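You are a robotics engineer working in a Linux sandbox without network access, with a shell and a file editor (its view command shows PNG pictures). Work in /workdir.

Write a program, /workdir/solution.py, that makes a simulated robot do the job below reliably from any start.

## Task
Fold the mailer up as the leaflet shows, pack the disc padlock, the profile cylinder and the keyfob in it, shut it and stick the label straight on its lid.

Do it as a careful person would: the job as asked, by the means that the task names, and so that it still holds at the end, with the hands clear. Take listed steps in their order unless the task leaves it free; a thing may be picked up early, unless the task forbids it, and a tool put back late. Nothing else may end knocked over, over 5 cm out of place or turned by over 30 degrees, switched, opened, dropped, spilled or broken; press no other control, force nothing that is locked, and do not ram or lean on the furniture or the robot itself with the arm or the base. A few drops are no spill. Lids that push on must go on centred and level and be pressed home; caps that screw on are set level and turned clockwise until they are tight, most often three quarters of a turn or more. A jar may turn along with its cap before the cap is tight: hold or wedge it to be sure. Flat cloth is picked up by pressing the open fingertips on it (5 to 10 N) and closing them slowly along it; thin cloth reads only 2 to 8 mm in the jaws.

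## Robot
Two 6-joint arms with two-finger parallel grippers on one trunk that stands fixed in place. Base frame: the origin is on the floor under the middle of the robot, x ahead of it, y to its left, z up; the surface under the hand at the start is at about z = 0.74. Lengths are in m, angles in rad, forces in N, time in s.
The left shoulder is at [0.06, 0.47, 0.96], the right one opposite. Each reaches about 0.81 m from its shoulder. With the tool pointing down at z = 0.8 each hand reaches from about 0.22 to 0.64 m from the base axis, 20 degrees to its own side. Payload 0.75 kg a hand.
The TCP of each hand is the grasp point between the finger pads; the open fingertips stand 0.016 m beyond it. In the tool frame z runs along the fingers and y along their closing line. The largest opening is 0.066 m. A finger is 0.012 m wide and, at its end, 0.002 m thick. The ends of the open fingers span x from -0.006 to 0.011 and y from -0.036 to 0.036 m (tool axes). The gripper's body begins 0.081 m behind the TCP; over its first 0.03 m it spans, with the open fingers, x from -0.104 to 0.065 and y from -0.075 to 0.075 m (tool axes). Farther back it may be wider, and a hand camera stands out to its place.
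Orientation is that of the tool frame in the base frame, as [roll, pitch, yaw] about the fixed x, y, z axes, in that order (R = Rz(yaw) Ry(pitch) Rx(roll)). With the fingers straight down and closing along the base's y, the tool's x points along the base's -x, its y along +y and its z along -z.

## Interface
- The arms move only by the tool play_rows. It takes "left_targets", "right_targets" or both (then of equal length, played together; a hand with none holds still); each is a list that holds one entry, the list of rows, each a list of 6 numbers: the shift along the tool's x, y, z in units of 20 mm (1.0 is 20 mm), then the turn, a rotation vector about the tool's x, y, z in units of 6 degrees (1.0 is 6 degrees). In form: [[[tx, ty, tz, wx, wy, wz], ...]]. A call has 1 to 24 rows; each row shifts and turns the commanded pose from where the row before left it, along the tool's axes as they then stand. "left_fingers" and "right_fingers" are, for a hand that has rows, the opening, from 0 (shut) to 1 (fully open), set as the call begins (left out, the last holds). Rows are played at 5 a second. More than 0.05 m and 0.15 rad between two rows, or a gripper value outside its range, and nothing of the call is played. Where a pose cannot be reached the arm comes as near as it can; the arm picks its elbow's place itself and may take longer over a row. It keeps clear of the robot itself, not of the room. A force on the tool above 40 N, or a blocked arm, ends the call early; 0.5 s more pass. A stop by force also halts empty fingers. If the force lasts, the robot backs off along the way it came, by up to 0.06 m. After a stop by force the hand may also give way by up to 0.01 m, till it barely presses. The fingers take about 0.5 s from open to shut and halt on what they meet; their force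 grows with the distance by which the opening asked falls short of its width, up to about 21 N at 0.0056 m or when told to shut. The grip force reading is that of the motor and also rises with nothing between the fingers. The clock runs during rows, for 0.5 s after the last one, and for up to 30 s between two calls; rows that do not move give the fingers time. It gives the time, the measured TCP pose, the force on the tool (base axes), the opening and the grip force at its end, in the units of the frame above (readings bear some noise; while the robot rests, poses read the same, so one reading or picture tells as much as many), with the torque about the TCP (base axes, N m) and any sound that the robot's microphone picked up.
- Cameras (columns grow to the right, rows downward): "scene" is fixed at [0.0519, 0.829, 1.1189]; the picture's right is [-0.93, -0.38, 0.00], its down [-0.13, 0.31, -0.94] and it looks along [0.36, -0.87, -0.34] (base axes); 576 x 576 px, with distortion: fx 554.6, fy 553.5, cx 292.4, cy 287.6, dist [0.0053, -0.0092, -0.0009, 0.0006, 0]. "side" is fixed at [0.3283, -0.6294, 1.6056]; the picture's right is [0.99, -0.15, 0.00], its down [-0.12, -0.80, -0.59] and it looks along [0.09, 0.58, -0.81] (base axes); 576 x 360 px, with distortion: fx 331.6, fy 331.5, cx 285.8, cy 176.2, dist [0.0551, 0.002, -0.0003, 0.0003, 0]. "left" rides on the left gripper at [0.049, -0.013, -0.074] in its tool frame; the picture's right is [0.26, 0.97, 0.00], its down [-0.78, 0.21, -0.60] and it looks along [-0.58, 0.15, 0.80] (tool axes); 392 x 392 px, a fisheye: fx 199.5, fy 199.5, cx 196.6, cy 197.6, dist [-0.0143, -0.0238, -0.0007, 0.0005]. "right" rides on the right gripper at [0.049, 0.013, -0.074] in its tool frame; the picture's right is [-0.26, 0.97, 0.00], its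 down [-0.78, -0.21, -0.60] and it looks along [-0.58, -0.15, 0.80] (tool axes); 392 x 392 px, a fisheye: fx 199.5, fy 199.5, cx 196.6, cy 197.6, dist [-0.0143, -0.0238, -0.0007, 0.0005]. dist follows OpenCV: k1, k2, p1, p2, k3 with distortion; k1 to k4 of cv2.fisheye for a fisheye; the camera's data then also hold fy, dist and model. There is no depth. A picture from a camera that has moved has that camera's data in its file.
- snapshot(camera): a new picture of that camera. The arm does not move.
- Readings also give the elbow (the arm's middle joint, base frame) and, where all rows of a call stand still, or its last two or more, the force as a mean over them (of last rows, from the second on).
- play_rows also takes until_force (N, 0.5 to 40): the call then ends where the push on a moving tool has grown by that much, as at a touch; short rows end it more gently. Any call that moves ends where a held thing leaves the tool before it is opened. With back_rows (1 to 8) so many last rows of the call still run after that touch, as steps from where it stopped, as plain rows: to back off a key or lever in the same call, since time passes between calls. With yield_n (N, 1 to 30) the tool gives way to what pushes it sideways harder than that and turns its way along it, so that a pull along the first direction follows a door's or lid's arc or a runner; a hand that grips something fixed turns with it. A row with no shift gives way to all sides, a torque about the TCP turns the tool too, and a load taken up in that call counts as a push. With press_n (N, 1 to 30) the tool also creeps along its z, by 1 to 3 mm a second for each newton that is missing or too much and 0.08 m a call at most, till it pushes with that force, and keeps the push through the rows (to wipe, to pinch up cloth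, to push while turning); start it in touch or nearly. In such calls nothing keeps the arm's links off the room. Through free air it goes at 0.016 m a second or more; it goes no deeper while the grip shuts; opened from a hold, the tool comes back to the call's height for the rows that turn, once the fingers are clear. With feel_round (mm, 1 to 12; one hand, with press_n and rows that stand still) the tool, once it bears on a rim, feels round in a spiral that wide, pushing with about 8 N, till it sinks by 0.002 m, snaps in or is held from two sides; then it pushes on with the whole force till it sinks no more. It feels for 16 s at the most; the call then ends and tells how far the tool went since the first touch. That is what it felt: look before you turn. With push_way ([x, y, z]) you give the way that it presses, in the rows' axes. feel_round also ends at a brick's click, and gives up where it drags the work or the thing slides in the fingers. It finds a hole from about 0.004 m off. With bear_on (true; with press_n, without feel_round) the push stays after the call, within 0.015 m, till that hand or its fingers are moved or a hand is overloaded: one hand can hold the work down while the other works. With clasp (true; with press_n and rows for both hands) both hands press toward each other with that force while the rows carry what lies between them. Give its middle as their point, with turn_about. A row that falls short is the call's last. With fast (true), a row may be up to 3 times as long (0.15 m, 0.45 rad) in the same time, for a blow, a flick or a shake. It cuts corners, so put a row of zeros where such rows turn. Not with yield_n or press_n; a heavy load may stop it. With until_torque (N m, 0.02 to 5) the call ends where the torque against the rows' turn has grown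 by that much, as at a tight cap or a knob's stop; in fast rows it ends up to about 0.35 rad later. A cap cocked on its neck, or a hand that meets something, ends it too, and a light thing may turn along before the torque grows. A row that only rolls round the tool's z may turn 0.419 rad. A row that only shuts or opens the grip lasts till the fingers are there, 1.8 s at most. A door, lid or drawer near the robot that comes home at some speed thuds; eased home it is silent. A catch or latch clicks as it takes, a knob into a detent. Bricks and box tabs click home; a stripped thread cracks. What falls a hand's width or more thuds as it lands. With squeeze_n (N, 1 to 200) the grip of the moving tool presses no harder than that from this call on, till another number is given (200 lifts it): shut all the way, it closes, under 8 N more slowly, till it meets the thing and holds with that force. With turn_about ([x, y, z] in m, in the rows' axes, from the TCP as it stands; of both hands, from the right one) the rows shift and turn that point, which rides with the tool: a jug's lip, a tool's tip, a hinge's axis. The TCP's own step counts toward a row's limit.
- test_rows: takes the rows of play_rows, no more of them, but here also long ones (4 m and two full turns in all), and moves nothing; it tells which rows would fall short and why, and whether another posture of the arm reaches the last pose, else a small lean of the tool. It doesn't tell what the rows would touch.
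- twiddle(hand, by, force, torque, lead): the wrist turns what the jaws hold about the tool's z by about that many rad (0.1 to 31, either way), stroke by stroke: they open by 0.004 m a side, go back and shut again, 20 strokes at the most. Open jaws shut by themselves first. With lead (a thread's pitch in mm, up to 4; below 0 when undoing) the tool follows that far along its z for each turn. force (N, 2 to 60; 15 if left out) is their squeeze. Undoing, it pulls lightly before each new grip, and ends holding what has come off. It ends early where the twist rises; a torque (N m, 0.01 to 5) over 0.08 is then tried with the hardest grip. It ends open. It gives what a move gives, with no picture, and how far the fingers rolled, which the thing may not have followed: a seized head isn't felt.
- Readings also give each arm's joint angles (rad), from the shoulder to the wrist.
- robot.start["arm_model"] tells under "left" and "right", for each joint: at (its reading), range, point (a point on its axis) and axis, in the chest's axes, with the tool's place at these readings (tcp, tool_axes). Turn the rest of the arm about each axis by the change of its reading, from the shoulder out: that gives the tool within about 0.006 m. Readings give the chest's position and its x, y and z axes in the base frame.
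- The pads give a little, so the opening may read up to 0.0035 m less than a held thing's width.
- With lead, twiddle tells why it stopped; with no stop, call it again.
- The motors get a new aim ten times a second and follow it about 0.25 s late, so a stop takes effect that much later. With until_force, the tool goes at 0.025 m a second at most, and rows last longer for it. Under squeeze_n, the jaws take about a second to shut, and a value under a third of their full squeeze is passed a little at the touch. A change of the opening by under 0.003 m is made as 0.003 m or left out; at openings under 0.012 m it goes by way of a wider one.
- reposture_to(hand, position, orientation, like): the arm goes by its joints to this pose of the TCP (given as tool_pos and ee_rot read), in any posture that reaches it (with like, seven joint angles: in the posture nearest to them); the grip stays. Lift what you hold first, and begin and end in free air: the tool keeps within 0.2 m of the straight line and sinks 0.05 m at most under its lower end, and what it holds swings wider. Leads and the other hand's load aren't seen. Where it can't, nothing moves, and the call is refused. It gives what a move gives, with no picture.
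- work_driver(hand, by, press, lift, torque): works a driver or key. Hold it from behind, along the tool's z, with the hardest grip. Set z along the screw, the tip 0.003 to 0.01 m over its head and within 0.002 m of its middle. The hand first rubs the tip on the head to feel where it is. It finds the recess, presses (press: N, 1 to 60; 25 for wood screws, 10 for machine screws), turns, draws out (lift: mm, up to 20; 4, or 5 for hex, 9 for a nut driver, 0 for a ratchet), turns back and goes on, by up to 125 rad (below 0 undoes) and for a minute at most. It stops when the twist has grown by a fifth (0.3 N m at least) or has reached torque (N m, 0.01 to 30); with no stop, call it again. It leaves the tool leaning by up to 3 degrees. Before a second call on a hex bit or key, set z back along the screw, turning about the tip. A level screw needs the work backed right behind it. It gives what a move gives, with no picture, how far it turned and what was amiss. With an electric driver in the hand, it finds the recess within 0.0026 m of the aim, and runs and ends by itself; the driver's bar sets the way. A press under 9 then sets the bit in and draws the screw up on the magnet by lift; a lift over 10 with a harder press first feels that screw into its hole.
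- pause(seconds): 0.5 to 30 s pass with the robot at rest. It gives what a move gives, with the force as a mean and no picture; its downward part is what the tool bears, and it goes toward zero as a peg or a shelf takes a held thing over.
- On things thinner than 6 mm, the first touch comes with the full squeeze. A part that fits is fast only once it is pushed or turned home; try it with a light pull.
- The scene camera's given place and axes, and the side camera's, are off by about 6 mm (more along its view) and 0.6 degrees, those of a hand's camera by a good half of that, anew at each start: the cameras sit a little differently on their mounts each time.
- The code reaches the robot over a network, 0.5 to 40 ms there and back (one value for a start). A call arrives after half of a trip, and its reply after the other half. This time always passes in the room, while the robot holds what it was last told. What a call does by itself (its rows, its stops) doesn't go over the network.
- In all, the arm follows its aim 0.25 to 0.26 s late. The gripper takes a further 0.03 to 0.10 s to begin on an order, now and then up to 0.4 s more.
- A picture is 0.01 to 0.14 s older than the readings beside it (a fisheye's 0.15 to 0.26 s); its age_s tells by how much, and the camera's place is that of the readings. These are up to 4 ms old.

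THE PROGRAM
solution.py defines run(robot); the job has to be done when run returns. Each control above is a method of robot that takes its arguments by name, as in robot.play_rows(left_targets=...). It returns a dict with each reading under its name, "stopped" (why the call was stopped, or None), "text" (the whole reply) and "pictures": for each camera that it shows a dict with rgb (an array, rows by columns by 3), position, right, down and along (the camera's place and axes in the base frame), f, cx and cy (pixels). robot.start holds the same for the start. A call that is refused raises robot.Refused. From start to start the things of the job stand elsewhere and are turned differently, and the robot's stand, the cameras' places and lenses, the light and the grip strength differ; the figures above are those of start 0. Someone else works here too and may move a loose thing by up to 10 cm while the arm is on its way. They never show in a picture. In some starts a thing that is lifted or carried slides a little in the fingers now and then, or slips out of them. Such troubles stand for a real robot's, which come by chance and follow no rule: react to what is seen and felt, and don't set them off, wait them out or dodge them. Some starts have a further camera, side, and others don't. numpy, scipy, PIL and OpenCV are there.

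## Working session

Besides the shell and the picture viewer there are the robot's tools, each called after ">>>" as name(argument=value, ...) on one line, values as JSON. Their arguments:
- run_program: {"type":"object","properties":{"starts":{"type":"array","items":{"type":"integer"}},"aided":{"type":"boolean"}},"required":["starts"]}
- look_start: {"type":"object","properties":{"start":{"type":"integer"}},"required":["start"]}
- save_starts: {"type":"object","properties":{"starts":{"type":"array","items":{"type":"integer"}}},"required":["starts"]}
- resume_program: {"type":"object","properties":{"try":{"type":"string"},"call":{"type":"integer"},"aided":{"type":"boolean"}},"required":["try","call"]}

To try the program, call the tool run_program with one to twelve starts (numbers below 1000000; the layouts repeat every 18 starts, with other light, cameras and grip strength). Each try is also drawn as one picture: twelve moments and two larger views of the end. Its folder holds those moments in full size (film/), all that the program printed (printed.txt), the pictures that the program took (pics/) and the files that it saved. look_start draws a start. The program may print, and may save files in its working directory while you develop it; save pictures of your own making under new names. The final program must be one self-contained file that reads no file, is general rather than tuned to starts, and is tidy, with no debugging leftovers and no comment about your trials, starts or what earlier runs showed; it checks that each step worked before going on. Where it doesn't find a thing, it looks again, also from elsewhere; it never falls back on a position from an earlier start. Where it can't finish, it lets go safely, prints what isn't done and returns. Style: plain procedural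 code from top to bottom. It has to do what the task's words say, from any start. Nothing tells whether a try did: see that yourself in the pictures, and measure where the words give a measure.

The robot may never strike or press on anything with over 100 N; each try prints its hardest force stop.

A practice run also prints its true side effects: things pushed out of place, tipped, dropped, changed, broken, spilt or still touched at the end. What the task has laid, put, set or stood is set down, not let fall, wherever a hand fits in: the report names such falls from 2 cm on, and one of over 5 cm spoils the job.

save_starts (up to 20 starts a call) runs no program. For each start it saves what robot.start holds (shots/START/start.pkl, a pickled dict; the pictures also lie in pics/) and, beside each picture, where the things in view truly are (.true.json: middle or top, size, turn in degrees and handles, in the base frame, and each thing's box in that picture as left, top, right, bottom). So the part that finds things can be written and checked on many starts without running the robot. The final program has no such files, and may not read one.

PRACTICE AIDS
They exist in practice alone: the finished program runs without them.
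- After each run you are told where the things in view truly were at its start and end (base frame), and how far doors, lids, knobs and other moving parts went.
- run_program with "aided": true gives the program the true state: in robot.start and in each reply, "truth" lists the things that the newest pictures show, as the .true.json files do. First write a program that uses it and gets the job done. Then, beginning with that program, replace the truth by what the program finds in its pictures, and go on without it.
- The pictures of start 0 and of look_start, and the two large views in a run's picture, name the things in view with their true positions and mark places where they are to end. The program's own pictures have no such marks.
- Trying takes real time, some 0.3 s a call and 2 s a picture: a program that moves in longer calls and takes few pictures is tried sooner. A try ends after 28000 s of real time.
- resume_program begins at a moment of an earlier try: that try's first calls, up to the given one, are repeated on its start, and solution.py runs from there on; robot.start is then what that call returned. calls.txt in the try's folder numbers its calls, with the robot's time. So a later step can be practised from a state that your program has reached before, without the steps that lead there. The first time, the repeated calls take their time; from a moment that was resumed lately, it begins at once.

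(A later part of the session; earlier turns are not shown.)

```bash
cd /workdir/runs; grep -v "share\|== step" 058_start1/notes.txt | cut -c1-220 | head -20; echo; sed -n '/== step 5/,$p' 058_start3/notes.txt | grep -v " folds\| est " | cut -c1-170 | head -90
```

```text
   52 survey {'disc padlock': array([0.719, 0.641, 0.171, 2.548]), 'profile cylinder': array([0.72 , 0.358, 0.352, 2.339]), 'keyfob': array([0.791, 0.598, 0.355, 4.782])}
   62 pick profile cylinder 0.67 [0.358 0.352 2.339] [0.36  0.353 2.304] 8
   89 pick disc padlock 0.75 [0.641 0.171 2.548] [0.641 0.17  2.548] 16
   92    ! 92.9 stopped in row 4 (left hand): the force on the tool passed its limit at 40 N (the readings are from after the stop); the commanded pose is now the measured one []
  112 survey {'disc padlock': array([0.73 , 0.641, 0.171, 2.548])}
  120 pick disc padlock 0.76 [0.641 0.171 2.548] [0.641 0.17  2.513] 16
  145 survey {'disc padlock': array([0.737, 0.641, 0.171, 2.513])}
  153 pick disc padlock 0.76 [0.641 0.171 2.513] [0.641 0.17  2.548] 16
  156    ! 156.1 stopped in row 4 (left hand): the force on the tool passed its limit at 40 N (the readings are from after the stop); the commanded pose is now the measured one []
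  175 survey {'disc padlock': array([0.714, 0.641, 0.171, 2.548])}
  182 pick disc padlock 0.76 [0.641 0.171 2.548] [0.641 0.17  2.548] 16
  185    ! 185.2 stopped in row 4 (left hand): the force on the tool passed its limit at 40 N (the readings are from after the stop); the commanded pose is now the measured one []
  204 survey {'disc padlock': array([0.722, 0.641, 0.17 , 2.548])}
  212 pick disc padlock 0.75 [0.641 0.17  2.548] [0.641 0.17  2.548] 16
  215    ! 215.5 stopped in row 4 (left hand): the force on the tool passed its limit at 40 N (the readings are from after the stop); the commanded pose is now the measured one []
  235 survey {'disc padlock': array([0.744, 0.64 , 0.172, 2.548])}
  240 end

  378 == step 5 folding the left back ear
  424 share left 0.98 fit018 [0.397 0.09  0.014]
  432 share right 0.93 fit019 [0.398 0.089 0.013]
  432 TRUE     (-2 2 0 tilt 0) back=75 LBE=92 LW=5 RBE=-3
  432 == step 6 folding the right back ear
  478 share right 0.93 fit020 [0.399 0.088 0.016]
  486 share left 0.94 fit021 [0.399 0.09  0.016]
  486 TRUE     (-2 1 0 tilt 0) back=75 LBE=92 LW=5 RBE=94
  486 == step 7 raising the front wall
  573 TRUE top (6 -1 0 tilt 0) back=76 front=143 LBE=92 LFE=-39 RBE=94 RFE=-19
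  593 share left 0.91 fit022 [0.403 0.089 0.04 ]
  601 share right 0.88 fit023 [0.403 0.086 0.043]
  601 TRUE     (-2 4 1 tilt 0) front=85 LFE=-5 LW=4 RFE=-8
  601 == step 8 folding the left front ear
  642 share left 0.87 fit024 [0.399 0.088 0.04 ]
  650 share right 0.86 fit025 [0.399 0.085 0.041]
  650 TRUE     (-2 3 0 tilt 0) front=90 LFE=93 LW=4 RFE=-8
  650 == step 9 folding the right front ear
  691 share right 0.88 fit026 [0.395 0.088 0.048]
  699 share left 0.81 fit027 [0.394 0.09  0.045]
  699 TRUE     (-1 1 0 tilt 0) front=87 LFE=93 LW=4 RFE=91
  699 == step 10 lifting the left side
  749 share left 0.73 fit028 [0.394 0.091 0.041]
  757 share right 0.73 fit029 [0.395 0.089 0.044]
  757 TRUE     (-2 2 0 tilt 0) front=86 LOW=37 LWT=4 LIW=10 LFE=93 LW=4 RFE=91
  757 == step 11 locking the left side
  781 TRUE level (18 -62 11 tilt 0) back=92 front=89 LOW=29 LWT=22 LIW=74 LFE=93 LW=3 RBE=117 RFE=91
  783    ! 783.9 stopped in row 5 (left hand): the force on the tool passed its limit at 46 N (the readings are from after the stop); the commanded pose is now the measur
  788  l 788: -27 100 29.9 err 0.8 0.3 7.9 F 2 -2 0 w 0
  798  l 798: -27 102 25.7 err 1.1 2.3 7.7 F -2 3 -3 w 0
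  808  l 808: -26 101 33.5 err 2.2 0.6 7.5 F 0 1 -6 w 0
  829 share left 0.36 fit030 [0.396 0.075 0.282]
  831 share left 0.27 fit031 [0.407 0.086 0.494]
  837 share left 0.52 fit032 [0.41  0.028 0.292]
  844 share right 0.65 fit033 [0.411 0.027 0.293]
  844 TRUE     (-2 4 0 tilt 0) back=85 front=87 LIW=63 RBE=94 RFE=91
  867 TRUE level (-4 4 -1 tilt 0) back=92 front=86 LOW=36 LWT=18 LIW=103 LBE=92 LFE=85 RBE=89 RFE=91
  869    ! 869.9 stopped in row 5 (left hand): the force on the tool passed its limit at 53 N (the readings are from after the stop); the commanded pose is now the measur
  873    ! 873.4 stopped in row 1 (left hand): the force on the tool passed its limit at 54 N (the readings are from after the stop); the commanded pose is now the measur
  874    ! 874.5 stopped in row 2 (left hand): the force on the tool passed its limit at 47 N (the readings are from after the stop); the commanded pose is now the measur
  875    ! 875.6 stopped in row 4 (left hand): the force on the tool passed its limit at 46 N (the readings are from after the stop); the commanded pose is now the measur
  875  l 875: -20 77 63.1 err 0.0 0.0 0.0 F 3 -2 1 w 2
  885  l 885: -9 84 50.7 err 21.7 -9.1 32.5 F 9 -4 11 w 2
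  896  l 896: -18 93 38.1 err 11.3 -3.0 12.0 F 8 -6 -6 w 2
  918 share left 0.41 fit034 [0.41  0.034 0.295]
  920 share left 0.57 fit035 [0.417 0.01  0.313]
  928 share right 0.62 fit036 [0.418 0.009 0.313]
  928 TRUE     (-3 4 0 tilt 0) back=86 front=87 LWT=10 LIW=62 RBE=94 RFE=91
  952 TRUE level (-5 3 -1 tilt 0) back=88 front=86 LOW=36 LWT=18 LIW=103 LBE=92 LFE=81 RBE=89 RFE=91
  954    ! 954.2 stopped in row 5 (left hand): the force on the tool passed its limit at 42 N (the readings are from after the stop); the commanded pose is now the measur
  956    ! 956.5 stopped in row 1 (left hand): the force on the tool passed its limit at 45 N (the readings are from after the stop); the commanded pose is now the measur
  957    ! 957.6 stopped in row 2 (left hand): the force on the tool passed its limit at 47 N (the readings are from after the stop); the commanded pose is now the measur
  958    ! 958.8 stopped in row 4 (left hand): the force on the tool passed its limit at 40 N (the readings are from after the stop); the commanded pose is now the measur
  958  l 958: -27 72 69.4 err 0.0 0.0 0.0 F 2 -2 4 w 0
  969  l 969: -25 95 27.4 err 4.2 -3.4 9.3 F 2 -2 -4 w 0
  978  l 978: -26 96 32.6 err 3.2 -2.8 6.5 F 1 -1 -4 w 0
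 1000 share left 0.73 fit037 [0.42  0.005 0.286]
 1007 share right 0.83 fit038 [0.42  0.003 0.296]
 1007 TRUE     (-4 4 0 tilt 0) front=73 LOW=13 LWT=10 LIW=62 LFE=61 RFE=91
 1032 TRUE level (-4 4 0 tilt 0) back=89 front=71 LOW=38 LWT=17 LIW=99 LBE=102 LFE=75 RBE=89 RFE=91
 1035    ! 1035.4 stopped in row 1 (left hand): the force on the tool passed its limit at 40 N (the readings are from after the stop); the commanded pose is now the measu
 1037    ! 1037.4 stopped in row 1 (left hand): the force on the tool passed its limit at 40 N (the readings are from after the stop); the commanded pose is now the measu
 1040  l 1040: -26 93 33.1 err 4.2 -6.1 11.0 F 7 -8 -3 w 0
 1049  l 1049: -26 94 27.3 err 3.6 -4.7 9.3 F 3 -4 -5 w 0
 1059  l 1059: -25 93 35.5 err 4.9 -5.3 9.4 F 4 -4 -5 w 0
 1081 share left 0.64 fit039 [0.42  0.009 0.258]
 1089 share right 0.8 fit040 [0.419 0.008 0.262]
 1089 TRUE     (-3 4 0 tilt 0) front=73 LOW=14 LWT=10 LIW=62 LFE=61 RFE=91
 1096 end
```

```bash
cd /workdir/src; wc -l *.py; cat mk.sh rs.sh; cat a_geo.py b_model.py
```

```text
   74 a_geo.py
   78 b_model.py
  219 c_arm.py
  330 d_see.py
  168 e_act.py
  228 f_fold.py
   42 fake.py
  196 g_items.py
   98 h_shut.py
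  132 i_label.py
   59 j_main.py
   39 x16.py
  166 z_dbg.py
 1829 total
#!/bin/bash
cd /workdir/src; cat a_geo.py b_model.py c_arm.py d_see.py z_dbg.py e_act.py f_fold.py g_items.py h_shut.py i_label.py j_main.py "$@" > ../solution.py
#!/bin/bash
# rs.sh RUN TAG [xN.py] : build a program that resumes from a checkpoint
cd /workdir/src; d=$(ls -d ../runs/$1*|head -1); ./mk.sh $3
echo "CK = '$(base64 -w0 $d/ck_$2.pkl)'; FIRST = '$2'" >> ../solution.py
python3 -c "import pickle;print('try','$(basename $d)','call',pickle.load(open('$d/ck_$2.pkl','rb'))[0])"
import numpy as np
import cv2
from scipy.spatial.transform import Rotation

HANDS = ('left', 'right')
SIDE = {'left': 1, 'right': -1}
OTHER = {'left': 'right', 'right': 'left'}
TABLE = 0.74
CARD = 0.003
MM = 0.001
UP = np.array([0.0, 0.0, 1.0])
S = {}


# ---------------------------------------------------------------- geometry

def turn(vector):
    return cv2.Rodrigues(np.asarray(vector, float))[0]


def rot(axis, degrees):
    return turn(np.radians(degrees) * np.eye(3)['xyz'.index(axis)])


def rotvec(R):
    return Rotation.from_matrix(R).as_rotvec()


def pose(p, R=np.eye(3)):
    T = np.eye(4)
    T[:3, :3], T[:3, 3] = R, p
    return T


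def inv(T):
    return pose(-T[:3, :3].T @ T[:3, 3], T[:3, :3].T)


def apply(T, points):
    return np.asarray(points) @ T[:3, :3].T + T[:3, 3]


def gap(A, B):
    """Shift and turn from pose A to pose B, in base axes."""
    return np.r_[B[:3, 3] - A[:3, 3], rotvec(B[:3, :3] @ A[:3, :3].T)]


def nudge(T, step):
    step = np.r_[step, np.zeros(6 - len(step))]
    return pose(T[:3, 3] + step[:3], turn(step[3:]) @ T[:3, :3])


def blend(A, B, t):
    return nudge(A, t * gap(A, B))


def unit(v):
    return v / (np.linalg.norm(v, axis=-1, keepdims=True) + 1e-12)


def nearest_rotation(M):
    u, _, v = np.linalg.svd(M)
    return u @ v


def inside(polygon, points):
    hit = np.zeros(points.shape[:-1], bool)
    x, y = points[..., 0], points[..., 1]
    for a, b in zip(polygon, np.roll(polygon, -1, 0)):
        if a[1] != b[1]:
            hit ^= ((a[1] > y) != (b[1] > y)) & (x < a[0] + (y - a[1]) * (b[0] - a[0]) / (b[1] - a[1]))
    return hit


# ---------------------------------------------------------------- the mailer
# Its frame lies under the middle of the base, x towards the lid, y to the left. Outlines are in mm on the flat blank.

def mirror_x(points):
    return [(-x, y) for x, y in points[::-1]]


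def mirror_y(points):
    return [(x, -y) for x, y in points[::-1]]


def make_panels():
    """name: (parent, point on the crease, axis of the crease, outline)"""
    ear = [(65, 100), (127, 100), (124.4, 133.8), (110.7, 158.4), (68.5, 158.4), (65, 155)]
    wing = [(131.5, 92), (243, 92), (222, 150.6), (183, 150.6), (165.5, 139.7), (149, 126), (137.3, 110.5)]
    tuck = [(309.6, 70), (306.3, 78.3), (300.5, 84.7), (290, 88), (248.3, 88)]
    front = [(-61.5, 100), (-128.5, 100), (-128.5, 12), (-120, 8)]
    panels = {
        'base': (None, (0, 0), (0, 0), [(-61.5, -103.2), (61.5, -103.2), (61.5, 103.2), (-61.5, 103.2)]),
        'back': ('base', (61.5, 0), (0, -1), [(61.5, -100), (128.6, -100), (128.6, 100), (61.5, 100)]),
        'front': ('base', (-61.5, 0), (0, 1), front + [(-117.5, 0)] + mirror_y(front)),
        'lid': ('back', (128.6, 0), (0, -1), [(128.6, -92), (248.3, -92), (248.3, 92), (128.6, 92)]),
        'tuck': ('lid', (248.3, 0), (0, -1), tuck + mirror_y(tuck)),
    }
    for side, s in SIDE.items():
        for name, parent, y, outline in (
                ('outer wall', 'base', 103.2, [(-62.6, 103.2), (62.6, 103.2), (62.6, 172), (-62.6, 172)]),
                ('wall top', side + ' outer wall', 170.2, [(-58.4, 170.2), (58.4, 170.2), (58.4, 177), (-58.4, 177)]),
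                ('inner wall', side + ' wall top', 177, [(-58.4, 177), (58.4, 177), (55.4, 243), (-55.4, 243)]),
                ('back ear', 'back', 100, ear), ('front ear', 'front', 100, mirror_x(ear)), ('wing', 'lid', 92, wing)):
            panels[side + ' ' + name] = (parent, (0, s * y), (s, 0), outline if s > 0 else mirror_y(outline))
    return {n: (parent, np.r_[point, 0] * MM, np.r_[axis, 0.0], np.array(outline) * MM)
            for n, (parent, point, axis, outline) in panels.items()}


PANELS = make_panels()
NAMES = list(PANELS)
SLOTS = np.array([(x, y) for x in (-32.3, 32.3) for y in (-97.5, 97.5)]) * MM

# What is estimated: per arm six joint offsets and a shift of its foot, the mailer's x, y and yaw, and its fold angles.
OFFSETS = {'left': slice(0, 6), 'right': slice(9, 15)}
FOOT = {'left': slice(6, 9), 'right': slice(15, 18)}
PLACE = slice(18, 21)
FOLD = {name: 21 + i for i, name in enumerate(NAMES)}


def box():
    x, y, yaw = S['x'][PLACE]
    return pose([x, y, TABLE], turn(yaw * UP))


def angle(name):
    return float(np.degrees(S['x'][FOLD[name]]))


def panel_frames(changed={}):
    """For each panel, the pose that takes points of the flat blank's middle plane to the base frame."""
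    frames = {}
    for name, (parent, point, axis, _) in PANELS.items():
        R = turn(np.radians(changed.get(name, angle(name))) * axis)
        frames[name] = frames[parent] @ pose(point - R @ point, R) if parent else box() @ pose(UP * CARD / 2)
    return frames


def believe(index, value, spread):
    S['x'][index] = value
    S['P'][index, :] = S['P'][:, index] = 0
    S['P'][index, index] = np.diag(np.square(spread)) if np.ndim(spread) else spread ** 2


def expect(name, degrees, spread):
    believe(FOLD[name], np.radians(degrees), np.radians(spread))


def may_have_slid(distance):
    S['P'][PLACE, PLACE] += np.diag([distance, distance, distance / 0.12]) ** 2
```

```bash
cd /workdir/src; cat c_arm.py
```

```text
# ---------------------------------------------------------------- the arms
# The joints are soft, so each command is set ahead of the aim by what friction, weight and a wanted push take up.

USED = [0, 1, 3, 4, 5, 6]
RUB = np.array([2.4, 3.0, 3.0, 2.3, 3.8, 3.0]) / 1000
RUB_PER_LOAD = np.array([0, 1.25, 1.1, 2.5, 0, 0]) / 1000
SAG = np.array([0, 2.05, 2.0, 9.2, 4.5, 5.0]) / 1000
STIFFNESS = np.array([43, 265, 227, 78, 37, 10.4])
DOWN = np.diag([-1.0, 1.0, -1.0])
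TIP = np.array([4, 0, 16]) * MM
OPENING = 0.066
NO_FORCE = np.zeros(3)


def learn_arm(model):
    shoulder_height = UP * S['now']['chest position'][2]
    return {'at': np.array(model['at'])[USED], 'range': np.array(model['range'])[USED],
            'point': np.array(model['point'])[USED] + shoulder_height, 'axis': unit(np.array(model['axis'])[USED]),
            'tool': pose(model['tcp'] + shoulder_height, nearest_rotation(np.array(model['tool_axes']).T))}


def forward(hand, q):
    """Tool pose, its Jacobian and the joints' places."""
    arm, T, points, axes = S['arm'][hand], np.eye(4), [], []
    for point, axis, change in zip(arm['point'], arm['axis'], q - arm['at']):
        points.append(apply(T, point))
        axes.append(T[:3, :3] @ axis)
        R = turn(axis * change)
        T = T @ pose(point - R @ point, R)
    T, points, axes = T @ arm['tool'], np.array(points), np.array(axes)
    return T, np.r_[np.cross(axes, T[:3, 3] - points).T, axes.T], points


def inverse(hand, T, q):
    """Joint angles near q for the pose T, and by how much they miss it."""
    limits = S['arm'][hand]['range']
    for _ in range(40):
        A, J, _ = forward(hand, q)
        miss = gap(A, T)
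        if np.abs(miss).max() < 2e-5:
            break
        step = np.linalg.solve(J.T @ J + 1e-5 * np.eye(6), J.T @ miss)
        q = np.clip(q + step * min(1, 0.4 / np.abs(step).max()), limits[:, 0], limits[:, 1])
    return q, np.linalg.norm(miss[:3]) + 0.1 * np.linalg.norm(miss[3:])


def weight_torques(hand, q):
    T, J, points = forward(hand, q)
    torques = np.zeros(6)
    for centre, count, weight in ((points[2], 2, 7.85), (points[4], 4, 6.87), (apply(T, [-0.01, 0, -0.1]), 6, 8.83)):
        torques[:count] += weight * np.cross(J[3:, :count].T, centre - points[:count]) @ UP * -1
    return torques


def reading(hand):
    return pose(S['now'][hand + '_tool_pos'], Rotation.from_euler('xyz', S['now'][hand + '_ee_rot']).as_matrix())


def read_joints(hand):
    return inverse(hand, reading(hand), np.array(S['now'][hand + '_joint angles'])[USED])[0]


def width(hand):
    return S['now'][hand + '_gripper_width']


def true_pose(hand, q):
    return nudge(forward(hand, q + S['x'][OFFSETS[hand]])[0], S['x'][FOOT[hand]])


def true_joints(hand, T, q):
    offsets = S['x'][OFFSETS[hand]]
    q, miss = inverse(hand, nudge(T, -S['x'][FOOT[hand]]), q + offsets)
    return q - offsets, miss


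def where(hand):
    return true_pose(hand, read_joints(hand))


def aim(hand):
    return true_pose(hand, S['q'][hand])


def take_over(hand, commanded):
    """Go on from where the hand stands, with its command at this pose."""
    q = S['q'][hand] = read_joints(hand)
    torques = weight_torques(hand, q)
    lead = inverse(hand, commanded, q)[0] + SAG * torques - q
    S['commanded'][hand], S['force'][hand] = commanded, NO_FORCE
    S['way'][hand] = np.clip(lead / (RUB + RUB_PER_LOAD * abs(torques)), -1, 1)


def repose(hand, q):
    """Go to a posture by the joints; False where the robot stopped short."""
    T = forward(hand, q)[0]
    trace('repose', hand, q) #dbg
    S['now'] = S['robot'].reposture_to(hand=hand, position=T[:3, 3].tolist(), like=np.insert(q, 2, 0).tolist(),
                                       orientation=Rotation.from_matrix(T[:3, :3]).as_euler('xyz').tolist())
    trace('played') #dbg
    take_over(hand, reading(hand) if S['now']['stopped'] else T)
    return not S['now']['stopped']


def posture(hand, T, bend=1):
    """Joint angles for a pose, with the wrist bent down (1) or up (-1)."""
    found = []
    for twist in (-2, 0, 2):
        for roll in (-2, 0, 2):
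            q, miss = true_joints(hand, T, np.array([0.6, 0.5, 1.7, twist, 0.8 * bend, roll]))
            found.append((round(miss, 3), q[4] * bend < 0, tuple(q)))
    return np.array(min(found)[2])


def column(hand, q):
    """Postures that lead from this one up, till the hand is clear of the standing lid; drawn in where the arm is too short."""
    T, _, points = forward(hand, q)
    rise, postures, inward = max(0, 1.29 - points[4][2]), [q], unit((points[1] - points[4]) * [1, 1, 0])
    for height in np.linspace(0, rise, int(rise / 0.13) + 2)[1:]:
        for distance in np.arange(0, 0.2, 0.02):
            q, miss = inverse(hand, nudge(T, UP * height + inward * distance), postures[-1])
            if miss < 0.001 and q[2] > 0.5:
                postures.append(q)
                break
    return postures


def withdraw(hand):
    for q in column(hand, S['q'][hand])[1:]:
        repose(hand, q)


def travel(hand, T, bend=1):
    """Go to a pose in free air by the joints; longer ways lead up, across and down."""
    postures = column(hand, posture(hand, T, bend))
    if abs(postures[0] - S['q'][hand]).max() < 0.3 and repose(hand, postures[0]):
        return
    for _ in range(2):
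        withdraw(hand)
        if all(repose(hand, q) for q in postures[::-1]):
            return
    raise RuntimeError('the way of the %s arm is blocked' % hand)


def stand_by(hand):
    travel(hand, pose([0.36, SIDE[hand] * 0.3, 1.0], DOWN))


def subdivide(paths, step, turn_step):
    """Cut the hands' paths of (pose, force) into equally many steps."""
    count = max(len(path) for path in paths.values())
    paths = {hand: path + path[-1:] * (count - len(path)) for hand, path in paths.items()}
    fine = {hand: [] for hand in paths}
    for k in range(1, count):
        pairs = {hand: (*path[k - 1], *path[k]) for hand, path in paths.items()}
        changes = [np.r_[gap(A, B), g - f].reshape(3, 3) for A, f, B, g in pairs.values()]
        n = max(1, int(np.ceil((np.linalg.norm(changes, axis=2) / [step, turn_step, 2.5]).max())))
        for hand, (A, f, B, g) in pairs.items():
            fine[hand] += [(blend(A, B, t), f + t * (g - f)) for t in np.arange(1, n + 1) / n]
    return fine


def row(A, B):
    D = inv(A) @ B
    return np.r_[D[:3, 3] / 0.02, np.degrees(rotvec(D[:3, :3])) / 6].tolist()


def command_for(hand, T, force):
    """The next command on the hand's way, for it to be at T and push with that force at its fingertips."""
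    q, miss = true_joints(hand, T, S['q'][hand])
    trace('reach', hand, T, q, miss) #dbg
    torques, J = weight_torques(hand, q), forward(hand, q + S['x'][OFFSETS[hand]])[1]
    S['way'][hand] = np.clip(S['way'][hand] + (q - S['q'][hand]) / 0.001, -1, 1)
    S['q'][hand], S['force'][hand] = q, force
    push = J.T @ np.r_[force, np.cross(T[:3, :3] @ TIP, force)] / STIFFNESS
    return forward(hand, q + S['way'][hand] * (RUB + RUB_PER_LOAD * abs(torques)) - SAG * torques + push)[0]


def go(paths, fingers={}, step=0.03, rest=0, **options):
    """Move the hands along their paths of true poses, or of (pose, force); False where the robot stopped short."""
    paths = {hand: [(aim(hand), S['force'][hand])] + [point if isinstance(point, tuple) else (point, NO_FORCE)
                                                      for point in (path if isinstance(path, list) else [path])]
             for hand, path in paths.items()}
    commands = {hand: [(T, NO_FORCE) for T in [S['commanded'][hand]] + [command_for(hand, *point) for point in path]]
                for hand, path in subdivide(paths, step, 0.11).items()}
    commands = {hand: [S['commanded'][hand]] + [T for T, _ in path + path[-1:] * rest]
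                for hand, path in subdivide(commands, 0.049, 0.148).items()}
    for first in range(0, len(next(iter(commands.values()))) - 1, 24):
        arguments = dict(options)
        for hand, path in commands.items():
            part = path[first:first + 25]
            arguments[hand + '_targets'] = [[row(A, B) for A, B in zip(part, part[1:])]]
            S['commanded'][hand] = part[-1]
            if hand in fingers:
                arguments[hand + '_fingers'] = float(np.clip(fingers[hand] / OPENING, 0, 1))
        S['now'] = S['robot'].play_rows(**arguments)
        trace('played') #dbg
        if S['now']['stopped'] or 'out of reach' in S['now']['text']:
            for hand in HANDS:
                take_over(hand, reading(hand))
            return False
    return True


def facing(hand, heading=0, back=0, out=0):
    """Fingers down, the camera looking to the lid (heading 0) or across the mailer (90), the wrist leant back and out."""
    s = SIDE[hand]
    return box()[:3, :3] @ rot('x', -s * out) @ rot('y', -back) @ rot('z', -s * heading) @ DOWN


def spot(hand, x, y, z):
    """A point in mm in the mailer's frame, y counted towards that hand's side."""
    return apply(box(), np.array([x, SIDE[hand] * y, z]) * MM)


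def placed(R, target, point=TIP):
    return pose(target - R @ point, R)
```

```bash
cd /workdir/src; cat d_see.py
```

```text
# ---------------------------------------------------------------- the hand cameras

def block(*layers):
    """Corners of a convex part from layers (z, x from, x to, y from, y to) in mm."""
    return np.array([(x, y, z) for z, x0, x1, y0, y1 in layers for x in (x0, x1) for y in (y0, y1)]) * MM


FINGER = [block((16, -1.5, 9.5, 0, 1), (-36, -20, 20, 5, 23)),
          block((-36, -20, 20, 5, 23), (-44, -24, 27.5, 6, 27), (-56, -28, 28.5, 7, 27), (-70, -24, 22, 7, 27))]
FINGER_EDGES = [((9.1, 0.37, 16), (15.6, 14.13, -16), -1, 16), ((6.6, 0, 16), (1.55, 0, 16), 1, 4),
                ((-2.6, 0.4, 11.5), (-21.25, 5.57, -40), 1, 16)]
PALM = [block((-66, -25, 35, -72, 72), (-95, -35, 38, -72, 72)), block((-88, -98, -62, -22, 22), (-130, -106, -66, -22, 22)),
        block((-110, -70, 0, -15, 15), (-130, -70, 0, -15, 15)), block((-68, 38, 60, -27, 27), (-92, 35, 65, -27, 27)),
        block((-95, -24, 24, -24, 24), (-230, -24, 24, -24, 24))]


def finger_parts(opening):
    return [(part + [0, opening / 2, 0]) * [1, s, 1] for part in FINGER for s in (1, -1)]


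def camera_pose(picture):
    return pose(picture['position'], nearest_rotation(np.stack([picture[k] for k in ('right', 'down', 'along')], 1)))


def pixels(picture, camera, points):
    Q = apply(inv(camera), points)
    radius, k = np.hypot(Q[..., 0], Q[..., 1]) + 1e-12, picture['dist']
    t = np.minimum(np.arctan2(radius, Q[..., 2]), 1.5)
    scale = t * (1 + k[0] * t ** 2 + k[1] * t ** 4 + k[2] * t ** 6 + k[3] * t ** 8) / radius
    return Q[..., :2] * scale[..., None] * [picture['f'], picture['fy']] + [picture['cx'], picture['cy']]


def sample(image, uv):
    flat = uv.reshape(1, -1, 2).astype(np.float32)
    parts = [cv2.remap(image, flat[:, i:i + 30000], None, cv2.INTER_LINEAR)[0] for i in range(0, flat.shape[1], 30000)]
    return np.concatenate(parts).reshape(uv.shape[:-1] + image.shape[2:])


def picture_of(hand):
    picture = dict(S['robot'].snapshot(camera=hand)['pictures'][hand])
    picture.update(hand=hand, q=read_joints(hand), opening=width(hand),
                   other=(read_joints(OTHER[hand]), width(OTHER[hand])))
    S['mount'].setdefault(hand, inv(reading(hand)) @ camera_pose(picture))
    trace('picture', picture) #dbg
    return picture


def camera_of(picture):
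    return true_pose(picture['hand'], picture['q']) @ S['mount'][picture['hand']]


def clear_view(picture):
    """Mask of the pixels that neither hand hides."""
    hand, mask = picture['hand'], np.zeros(picture['rgb'].shape[:2], np.uint8)
    cv2.circle(mask, (int(picture['cx']), int(picture['cy'])), 205, 1, -1)
    mask[352:] = 0
    other = inv(true_pose(hand, picture['q'])) @ true_pose(OTHER[hand], picture['other'][0])
    parts = finger_parts(picture['opening']) + [apply(other, part) for part in finger_parts(picture['other'][1]) + PALM]
    t = np.linspace(0, 1, 5)[:, None, None, None]
    for part in parts:
        uv = pixels(picture, S['mount'][hand], (part[:, None] * t + part[None] * (1 - t)).reshape(-1, 3))
        if (np.linalg.norm(uv - [picture['cx'], picture['cy']], axis=1) < 215).any():
            cv2.fillConvexPoly(mask, cv2.convexHull(uv.astype(np.int32)), 0)
    return cv2.erode(mask, np.ones((7, 7), np.uint8), borderValue=0)


def cardness(picture):
    """High on card, low on the table and the fingers."""
    return cv2.GaussianBlur(picture['rgb'].astype(np.float32), (0, 0), 0.6) @ np.float32([1.0, 0.3, -0.8])


def find_edges(image, mask, uv, normals, reach, either_way=False):
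    """How far along its normal each point has the image's best fall, and how strong that is."""
    steps = np.arange(-reach - 1.5, reach + 1.6, 0.5)
    line = uv[:, None] + steps[:, None] * normals[:, None]
    values = sample(image, line)
    fall, steps = (values[:, :-4] - values[:, 4:]) * sample(mask, line)[:, 2:-2], steps[2:-2]
    fall = np.where(np.reshape(either_way, (-1, 1)), abs(fall), fall)
    k = (fall * np.exp(-0.5 * (steps / reach) ** 2))[:, 1:-1].argmax(1) + 1
    before, best, after = (fall[np.arange(len(k)), k + i] for i in (-1, 0, 1))
    offsets = steps[k] + np.clip(0.25 * (after - before) / np.maximum(2 * best - before - after, 1e-3), -0.5, 0.5)
    return offsets, np.where(abs(offsets) < reach, best, 0)


def across(picture, camera, points, tangents):
    """Pixels of points on edges, the edges' normals there, and how a point's motion moves it along that normal."""
    uv = pixels(picture, camera, points)
    slopes = np.stack([pixels(picture, camera, points + step * 1e-5) - uv for step in np.eye(3)], -1) / 1e-5
    along = np.einsum('nij,nj->ni', slopes, tangents)
    normals = unit(np.c_[along[:, 1], -along[:, 0]])
    return uv, normals, np.einsum('ni,nij->nj', normals, slopes)


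def robust_step(J, offsets, prior, away, noise):
    """Least squares step that shrugs off stray edges; 'away' is how far the estimate already lies from the prior's mean."""
    step = np.zeros(J.shape[1])
    for scale in (4, 2, 1, 1):
        weights = 1 / (1 + ((offsets - J @ step) / (noise * scale)) ** 2) / (2 * noise) ** 2
        normal = (J.T * weights) @ J
        covariance = np.linalg.solve(np.eye(len(step)) + prior @ normal, prior)
        step = covariance @ (J.T @ (weights * (offsets + J @ away))) - away
    return step, covariance


def fit_mount(hand, pictures):
    """Find how the camera sits on the hand from the outline of its own fingers against the card."""
    given, shift = S['mount'][hand], np.zeros(6)
    for reach in (20, 12, 8, 5, 3, 2):
        camera, rows, offsets = nudge(given, shift), [], []
        for picture in pictures:
            image = cv2.GaussianBlur(-picture['rgb'][..., 0].astype(np.float32), (0, 0), 0.7)
            for s in (1, -1):
                for a, b, sign, count in FINGER_EDGES:
                    a, b = ((np.array(p) * MM + [0, picture['opening'] / 2, 0]) * [1, s, 1] for p in (a, b))
                    points = np.linspace(a, b, count + 1)[1:]
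                    uv, normals, slopes = across(picture, camera, points, np.tile(-s * sign * (b - a), (count, 1)))
                    found, strength = find_edges(image, np.ones(image.shape, np.uint8), uv, normals, reach)
                    rows.append(-np.c_[slopes, np.cross(points - camera[:3, 3], slopes)][strength > 35])
                    offsets.append(found[strength > 35])
        prior = np.diag([0.004] * 3 + [0.004] * 3) ** 2
        shift += robust_step(np.concatenate(rows), np.concatenate(offsets), prior, shift, max(0.25, reach / 8))[0]
    S['mount'][hand] = nudge(given, shift)


def make_rim():
    """Points along the panels' outlines and the slots: panel, place, outward normal, and whether it is a slot."""
    rim = []
    for i, name in enumerate(NAMES):
        outline = PANELS[name][3]
        for a, b in zip(outline, np.roll(outline, -1, 0)):
            count, along = max(1, int(np.linalg.norm(b - a) / 0.004)), unit(b - a)
            rim += [np.r_[i, a + (b - a) * (k + 0.5) / count, along[1], -along[0], 0] for k in range(count)]
    for slot in SLOTS:
        for s in (1, -1):
            rim += [np.r_[0, slot + [x * MM, s * 0.0024], 0, -s, 1] for x in (-9, -4.5, 0, 4.5, 9)]
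            rim += [np.r_[0, slot + [s * 0.0128, 0], -s, 0, 1]] * 2
    return np.array(rim)


RIM = make_rim()


def card_along(frames, eye, points, own):
    """How far from the eye, as a share of the way to each point, the first panel other than the point's own lies."""
    nearest = np.full(len(points), np.inf)
    for i, name in enumerate(NAMES):
        back = inv(frames[name])
        start, ends = apply(back, eye), apply(back, points)
        for face in (-CARD / 2, CARD / 2):
            share = (start[2] - face) / (start[2] - ends[:, 2] + 1e-12)
            hit = (share > 0) & (own != i) & inside(PANELS[name][3], start + share[:, None] * (ends - start))
            nearest[hit] = np.minimum(nearest[hit], share[hit])
    return nearest


def visible_edges(eye):
    """The mailer's edges as seen from the eye: panel, point, direction (card on its one side), and whether card lies behind."""
    frames, own, slot = panel_frames(), RIM[:, 0].astype(int), RIM[:, 5] > 0
    T = np.array([frames[name] for name in NAMES])[own]
    points = T[:, :3, 3] + np.einsum('nij,nj->ni', T[:, :3, :2], RIM[:, 1:3])
    outward = np.einsum('nij,nj->ni', T[:, :3, :2], RIM[:, 3:5])
    near_face = T[:, :3, 2] * np.sign(((eye - points) * T[:, :3, 2]).sum(1))[:, None]
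    far_edge = (((points - eye) * outward).sum(1) > 0) | slot
    tangents = np.cross(outward, near_face)
    points = points + near_face * np.where(far_edge, CARD / 2, -CARD / 2)[:, None]
    distance = np.linalg.norm(points - eye, axis=1)
    beside = unit(np.cross(eye - points, tangents))
    hidden = card_along(frames, eye, points, own) < 1 - 0.005 / distance
    behind = (np.minimum(*(card_along(frames, eye, points + beside * k, own) for k in (0.0012, 0.004))) - 1) * distance
    keep = ~hidden & (slot | (behind > 0.012))
    return own[keep], points[keep], tangents[keep], (np.isfinite(behind) & ~slot)[keep]


def fit_mailer(picture, reaches=(10, 6, 4, 3, 2)):
    """Correct the arm's, the mailer's and the folds' estimates by one picture; gives the share of the edges that fit."""
    hand, count = picture['hand'], len(S['x'])
    image, mask = cardness(picture), clear_view(picture)
    start, wobble = S['x'].copy(), np.zeros(6)
    prior = np.diag(np.r_[np.zeros(count), [0.0008] * 3, [0.003] * 3] ** 2)
    prior[:count, :count] = S['P']
    for reach in reaches:
        camera, frames = nudge(camera_of(picture), wobble), panel_frames()
        own, points, tangents, on_card = visible_edges(camera[:3, 3])
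        uv, normals, slopes = across(picture, camera, points, tangents)
        offsets, strength = find_edges(image, mask, uv, normals, reach, on_card)
        seen = sample(mask, uv) > 0
        J = np.zeros((len(points), count + 6))
        J[:, count:] = -np.c_[slopes, np.cross(points - camera[:3, 3], slopes)]
        T, joint_motion, _ = forward(hand, picture['q'] + S['x'][OFFSETS[hand]])
        J[:, OFFSETS[hand]] = -np.c_[slopes, np.cross(points - T[:3, 3], slopes)] @ joint_motion
        J[:, FOOT[hand]] = -slopes
        J[:, PLACE] = np.c_[slopes[:, :2], np.cross(points - box()[:3, 3], slopes)[:, 2]]
        for i, name in enumerate(NAMES):
            while name != 'base':
                parent, point, axis, _ = PANELS[name]
                arms = points[own == i] - apply(frames[name], point)
                J[own == i, FOLD[name]] = np.cross(arms, slopes[own == i]) @ frames[name][:3, :3] @ axis
                name = parent
        good = seen & (strength > np.where(on_card, 5, 14))
        step, covariance = robust_step(J[good], offsets[good], prior, np.r_[S['x'] - start, wobble], max(0.4, reach / 6))
        S['x'] += step[:count]
        wobble += step[count:]
    S['P'] = (covariance + covariance.T)[:count, :count] / 2
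    fits = good & (abs(offsets - J @ step) < 1.2)
    trace('fit', picture, uv, seen, fits, on_card, mask, wobble) #dbg
    return fits[seen & ~on_card].mean() if (seen & ~on_card).any() else 0.0


def square(half, step):
    ticks = np.arange(-round(half / step), round(half / step) + 1) * step
    return np.stack(np.meshgrid(ticks, ticks, indexing='ij'), -1)


def from_above(picture, points, z):
    """The picture's colours at these points of a level plane, and whether they are in sight."""
    uv = pixels(picture, camera_of(picture), np.dstack([points, np.full(points.shape[:2], z)]))
    return sample(picture['rgb'].astype(np.float32), uv), sample(clear_view(picture), uv) > 0


CELL = 0.004
GRID = np.stack(np.meshgrid(np.arange(0, 0.8, CELL), np.arange(-0.6, 0.6, CELL), indexing='ij'), -1)


def card_votes(picture):
    """For each cell of the table: 1 where card is seen that way, -1 where something else is, 0 where it is out of sight."""
    image, seen = from_above(picture, GRID, TABLE)
    red, green, blue = np.moveaxis(image, -1, 0)
    return np.float32(np.where((red > 1.15 * blue + 8) & (red > green), 1, -1) * seen)


def silhouette(picture, changed={}):
    """The cells of the table that the mailer hides from the camera."""
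    eye, cells = camera_of(picture)[:3, 3], np.zeros(GRID.shape[:2], np.float32)
    for name, frame in panel_frames(changed).items():
        outline = PANELS[name][3]
        rim = np.linspace(outline, np.roll(outline, -1, 0), 6, axis=1).reshape(-1, 2) @ frame[:3, :2].T + frame[:3, 3] - eye
        rim = eye[:2] + rim[:, :2] * (TABLE - eye[2]) / np.minimum(rim[:, 2:], -0.01)
        cv2.fillPoly(cells, [np.int32((rim - GRID[0, 0])[:, ::-1] / CELL * 16)], 1, shift=4)
    return cells


def search_mailer(pictures, turns):
    """Move the mailer's estimate to where its silhouette matches best, turned by one of these angles."""
    votes, start, best = [np.pad(card_votes(picture), 60) for picture in pictures], S['x'][PLACE].copy(), (-np.inf,)
    for yaw in start[2] + np.radians(turns):
        S['x'][PLACE] = start[0], start[1], yaw
        shapes = [silhouette(picture) for picture in pictures]
        scores = sum(cv2.matchTemplate(seen, 2 * shape - cv2.dilate(shape, np.ones((21, 21), np.uint8)), cv2.TM_CCORR)
                     for seen, shape in zip(votes, shapes))
        best = max(best, (scores.max(), *(start[:2] + (np.array(np.unravel_index(scores.argmax(), scores.shape)) - 60) * CELL), yaw))
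    believe(PLACE, best[1:], [0.02, 0.02, 0.08])


def search_folds(picture, choices):
    """Where one of these sets of fold angles explains the silhouette clearly better than the estimate does, take it."""
    votes = card_votes(picture)
    gains = [(votes * (silhouette(picture, changed) - silhouette(picture))).sum() for changed in choices]
    trace('folds', choices, gains) #dbg
    if max(gains) > 60:
        for name, degrees in choices[int(np.argmax(gains))].items():
            expect(name, degrees, 8)


def still_picture(hand, T):
    go({hand: T}, {hand: OPENING}, rest=2)
    return picture_of(hand)


def fit_or_forget(picture, reaches):
    """Fit the mailer to the picture; where too little fits, the estimate is left as it was."""
    before = S['x'].copy(), S['P'].copy()
    share = fit_mailer(picture, reaches)
    trace('share', picture['hand'], share) #dbg
    if share < 0.5:
        S['x'], S['P'] = before
    return share >= 0.5


def look(hand, x=-25, y=200, z=110, choices=(), far=False):
    """Measure the mailer from beside it; where it isn't as it was left, search for it, and from higher up."""
    for name in NAMES:
        if S['P'][FOLD[name], FOLD[name]] > 0:
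            S['P'][FOLD[name], FOLD[name]] += np.radians(3) ** 2
    may_have_slid(0.006)
    for attempt in range(3):
        T = placed(facing(hand, 90, -5, 0), spot(hand, x, y + 25 * attempt, z + 60 * attempt))
        travel(hand, T)
        picture = still_picture(hand, T)
        if attempt:
            search_mailer([picture], np.arange(-30, 31, 3))
            search_mailer([picture], np.arange(-4, 5))
        if choices:
            search_folds(picture, choices)
        if fit_or_forget(picture, (25, 15, 8, 5, 3, 2) if far or attempt else (12, 8, 5, 3, 2)):
            return picture
    raise RuntimeError('the mailer is not seen in the shape it should have')


def calibrate():
    """Find the flat blank, and by its outline how the cameras sit and how far the arms' readings are off."""
    for height, y in ((0.99, 0.17), (1.05, 0.22)):
        for hand in sorted(HANDS, key=lambda hand: SIDE[hand] * reading(hand)[1, 3]):
            repose(hand, posture(hand, pose([0.33, SIDE[hand] * y, height], DOWN)))
        S['x'][PLACE] = 0.3, 0, 0
        search_mailer([picture_of(hand) for hand in HANDS], np.arange(-60, 61, 3))
        go({hand: pose([0.36, s * 0.3, 0.95], DOWN) for hand, s in SIDE.items()})
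        if all([calibrate_arm(hand) for hand in HANDS]):
            return True
    return False


def calibrate_arm(hand):
    middle, s, pictures = box()[:3, 3], SIDE[hand], []
    middle[1] = s * max(s * middle[1], -0.07)
    for x, y, z, heading, out, opening in ((80, 50, 190, 0, 10, 66), (100, 100, 150, 90, 0, 66), (60, 130, 80, 90, 30, 33), (60, 160, 80, 0, 35, 66)):
        T = pose(middle + np.array([x, s * y, z]) * MM, box()[:3, :3].T @ facing(hand, heading, 0, out))
        go({hand: T}, {hand: opening * MM}, rest=2)
        pictures.append(picture_of(hand))
    go({hand: [nudge(T, UP * 0.05), pose([0.38, s * 0.25, 0.92], DOWN)]})
    fit_mount(hand, pictures)
    return sum(fit_or_forget(picture, (30, 25, 15, 8, 5, 3, 2)[2 * (k > 1):]) for k, picture in enumerate(pictures)) >= 3


def begin(robot):
    spread = np.r_[np.radians([1, 0.4, 0.4, 3, 2, 2.5]), 0.008, 0.004, 0.001]
    S.update(robot=robot, now=robot.start, q={}, commanded={}, way={}, force={}, mount={}, items={},
             x=np.zeros(21 + len(NAMES)), P=np.diag(np.r_[spread, spread, np.zeros(3 + len(NAMES))] ** 2))
    S['arm'] = {hand: learn_arm(robot.start['arm_model'][hand]) for hand in HANDS}
    for hand in HANDS:
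        take_over(hand, reading(hand))
```

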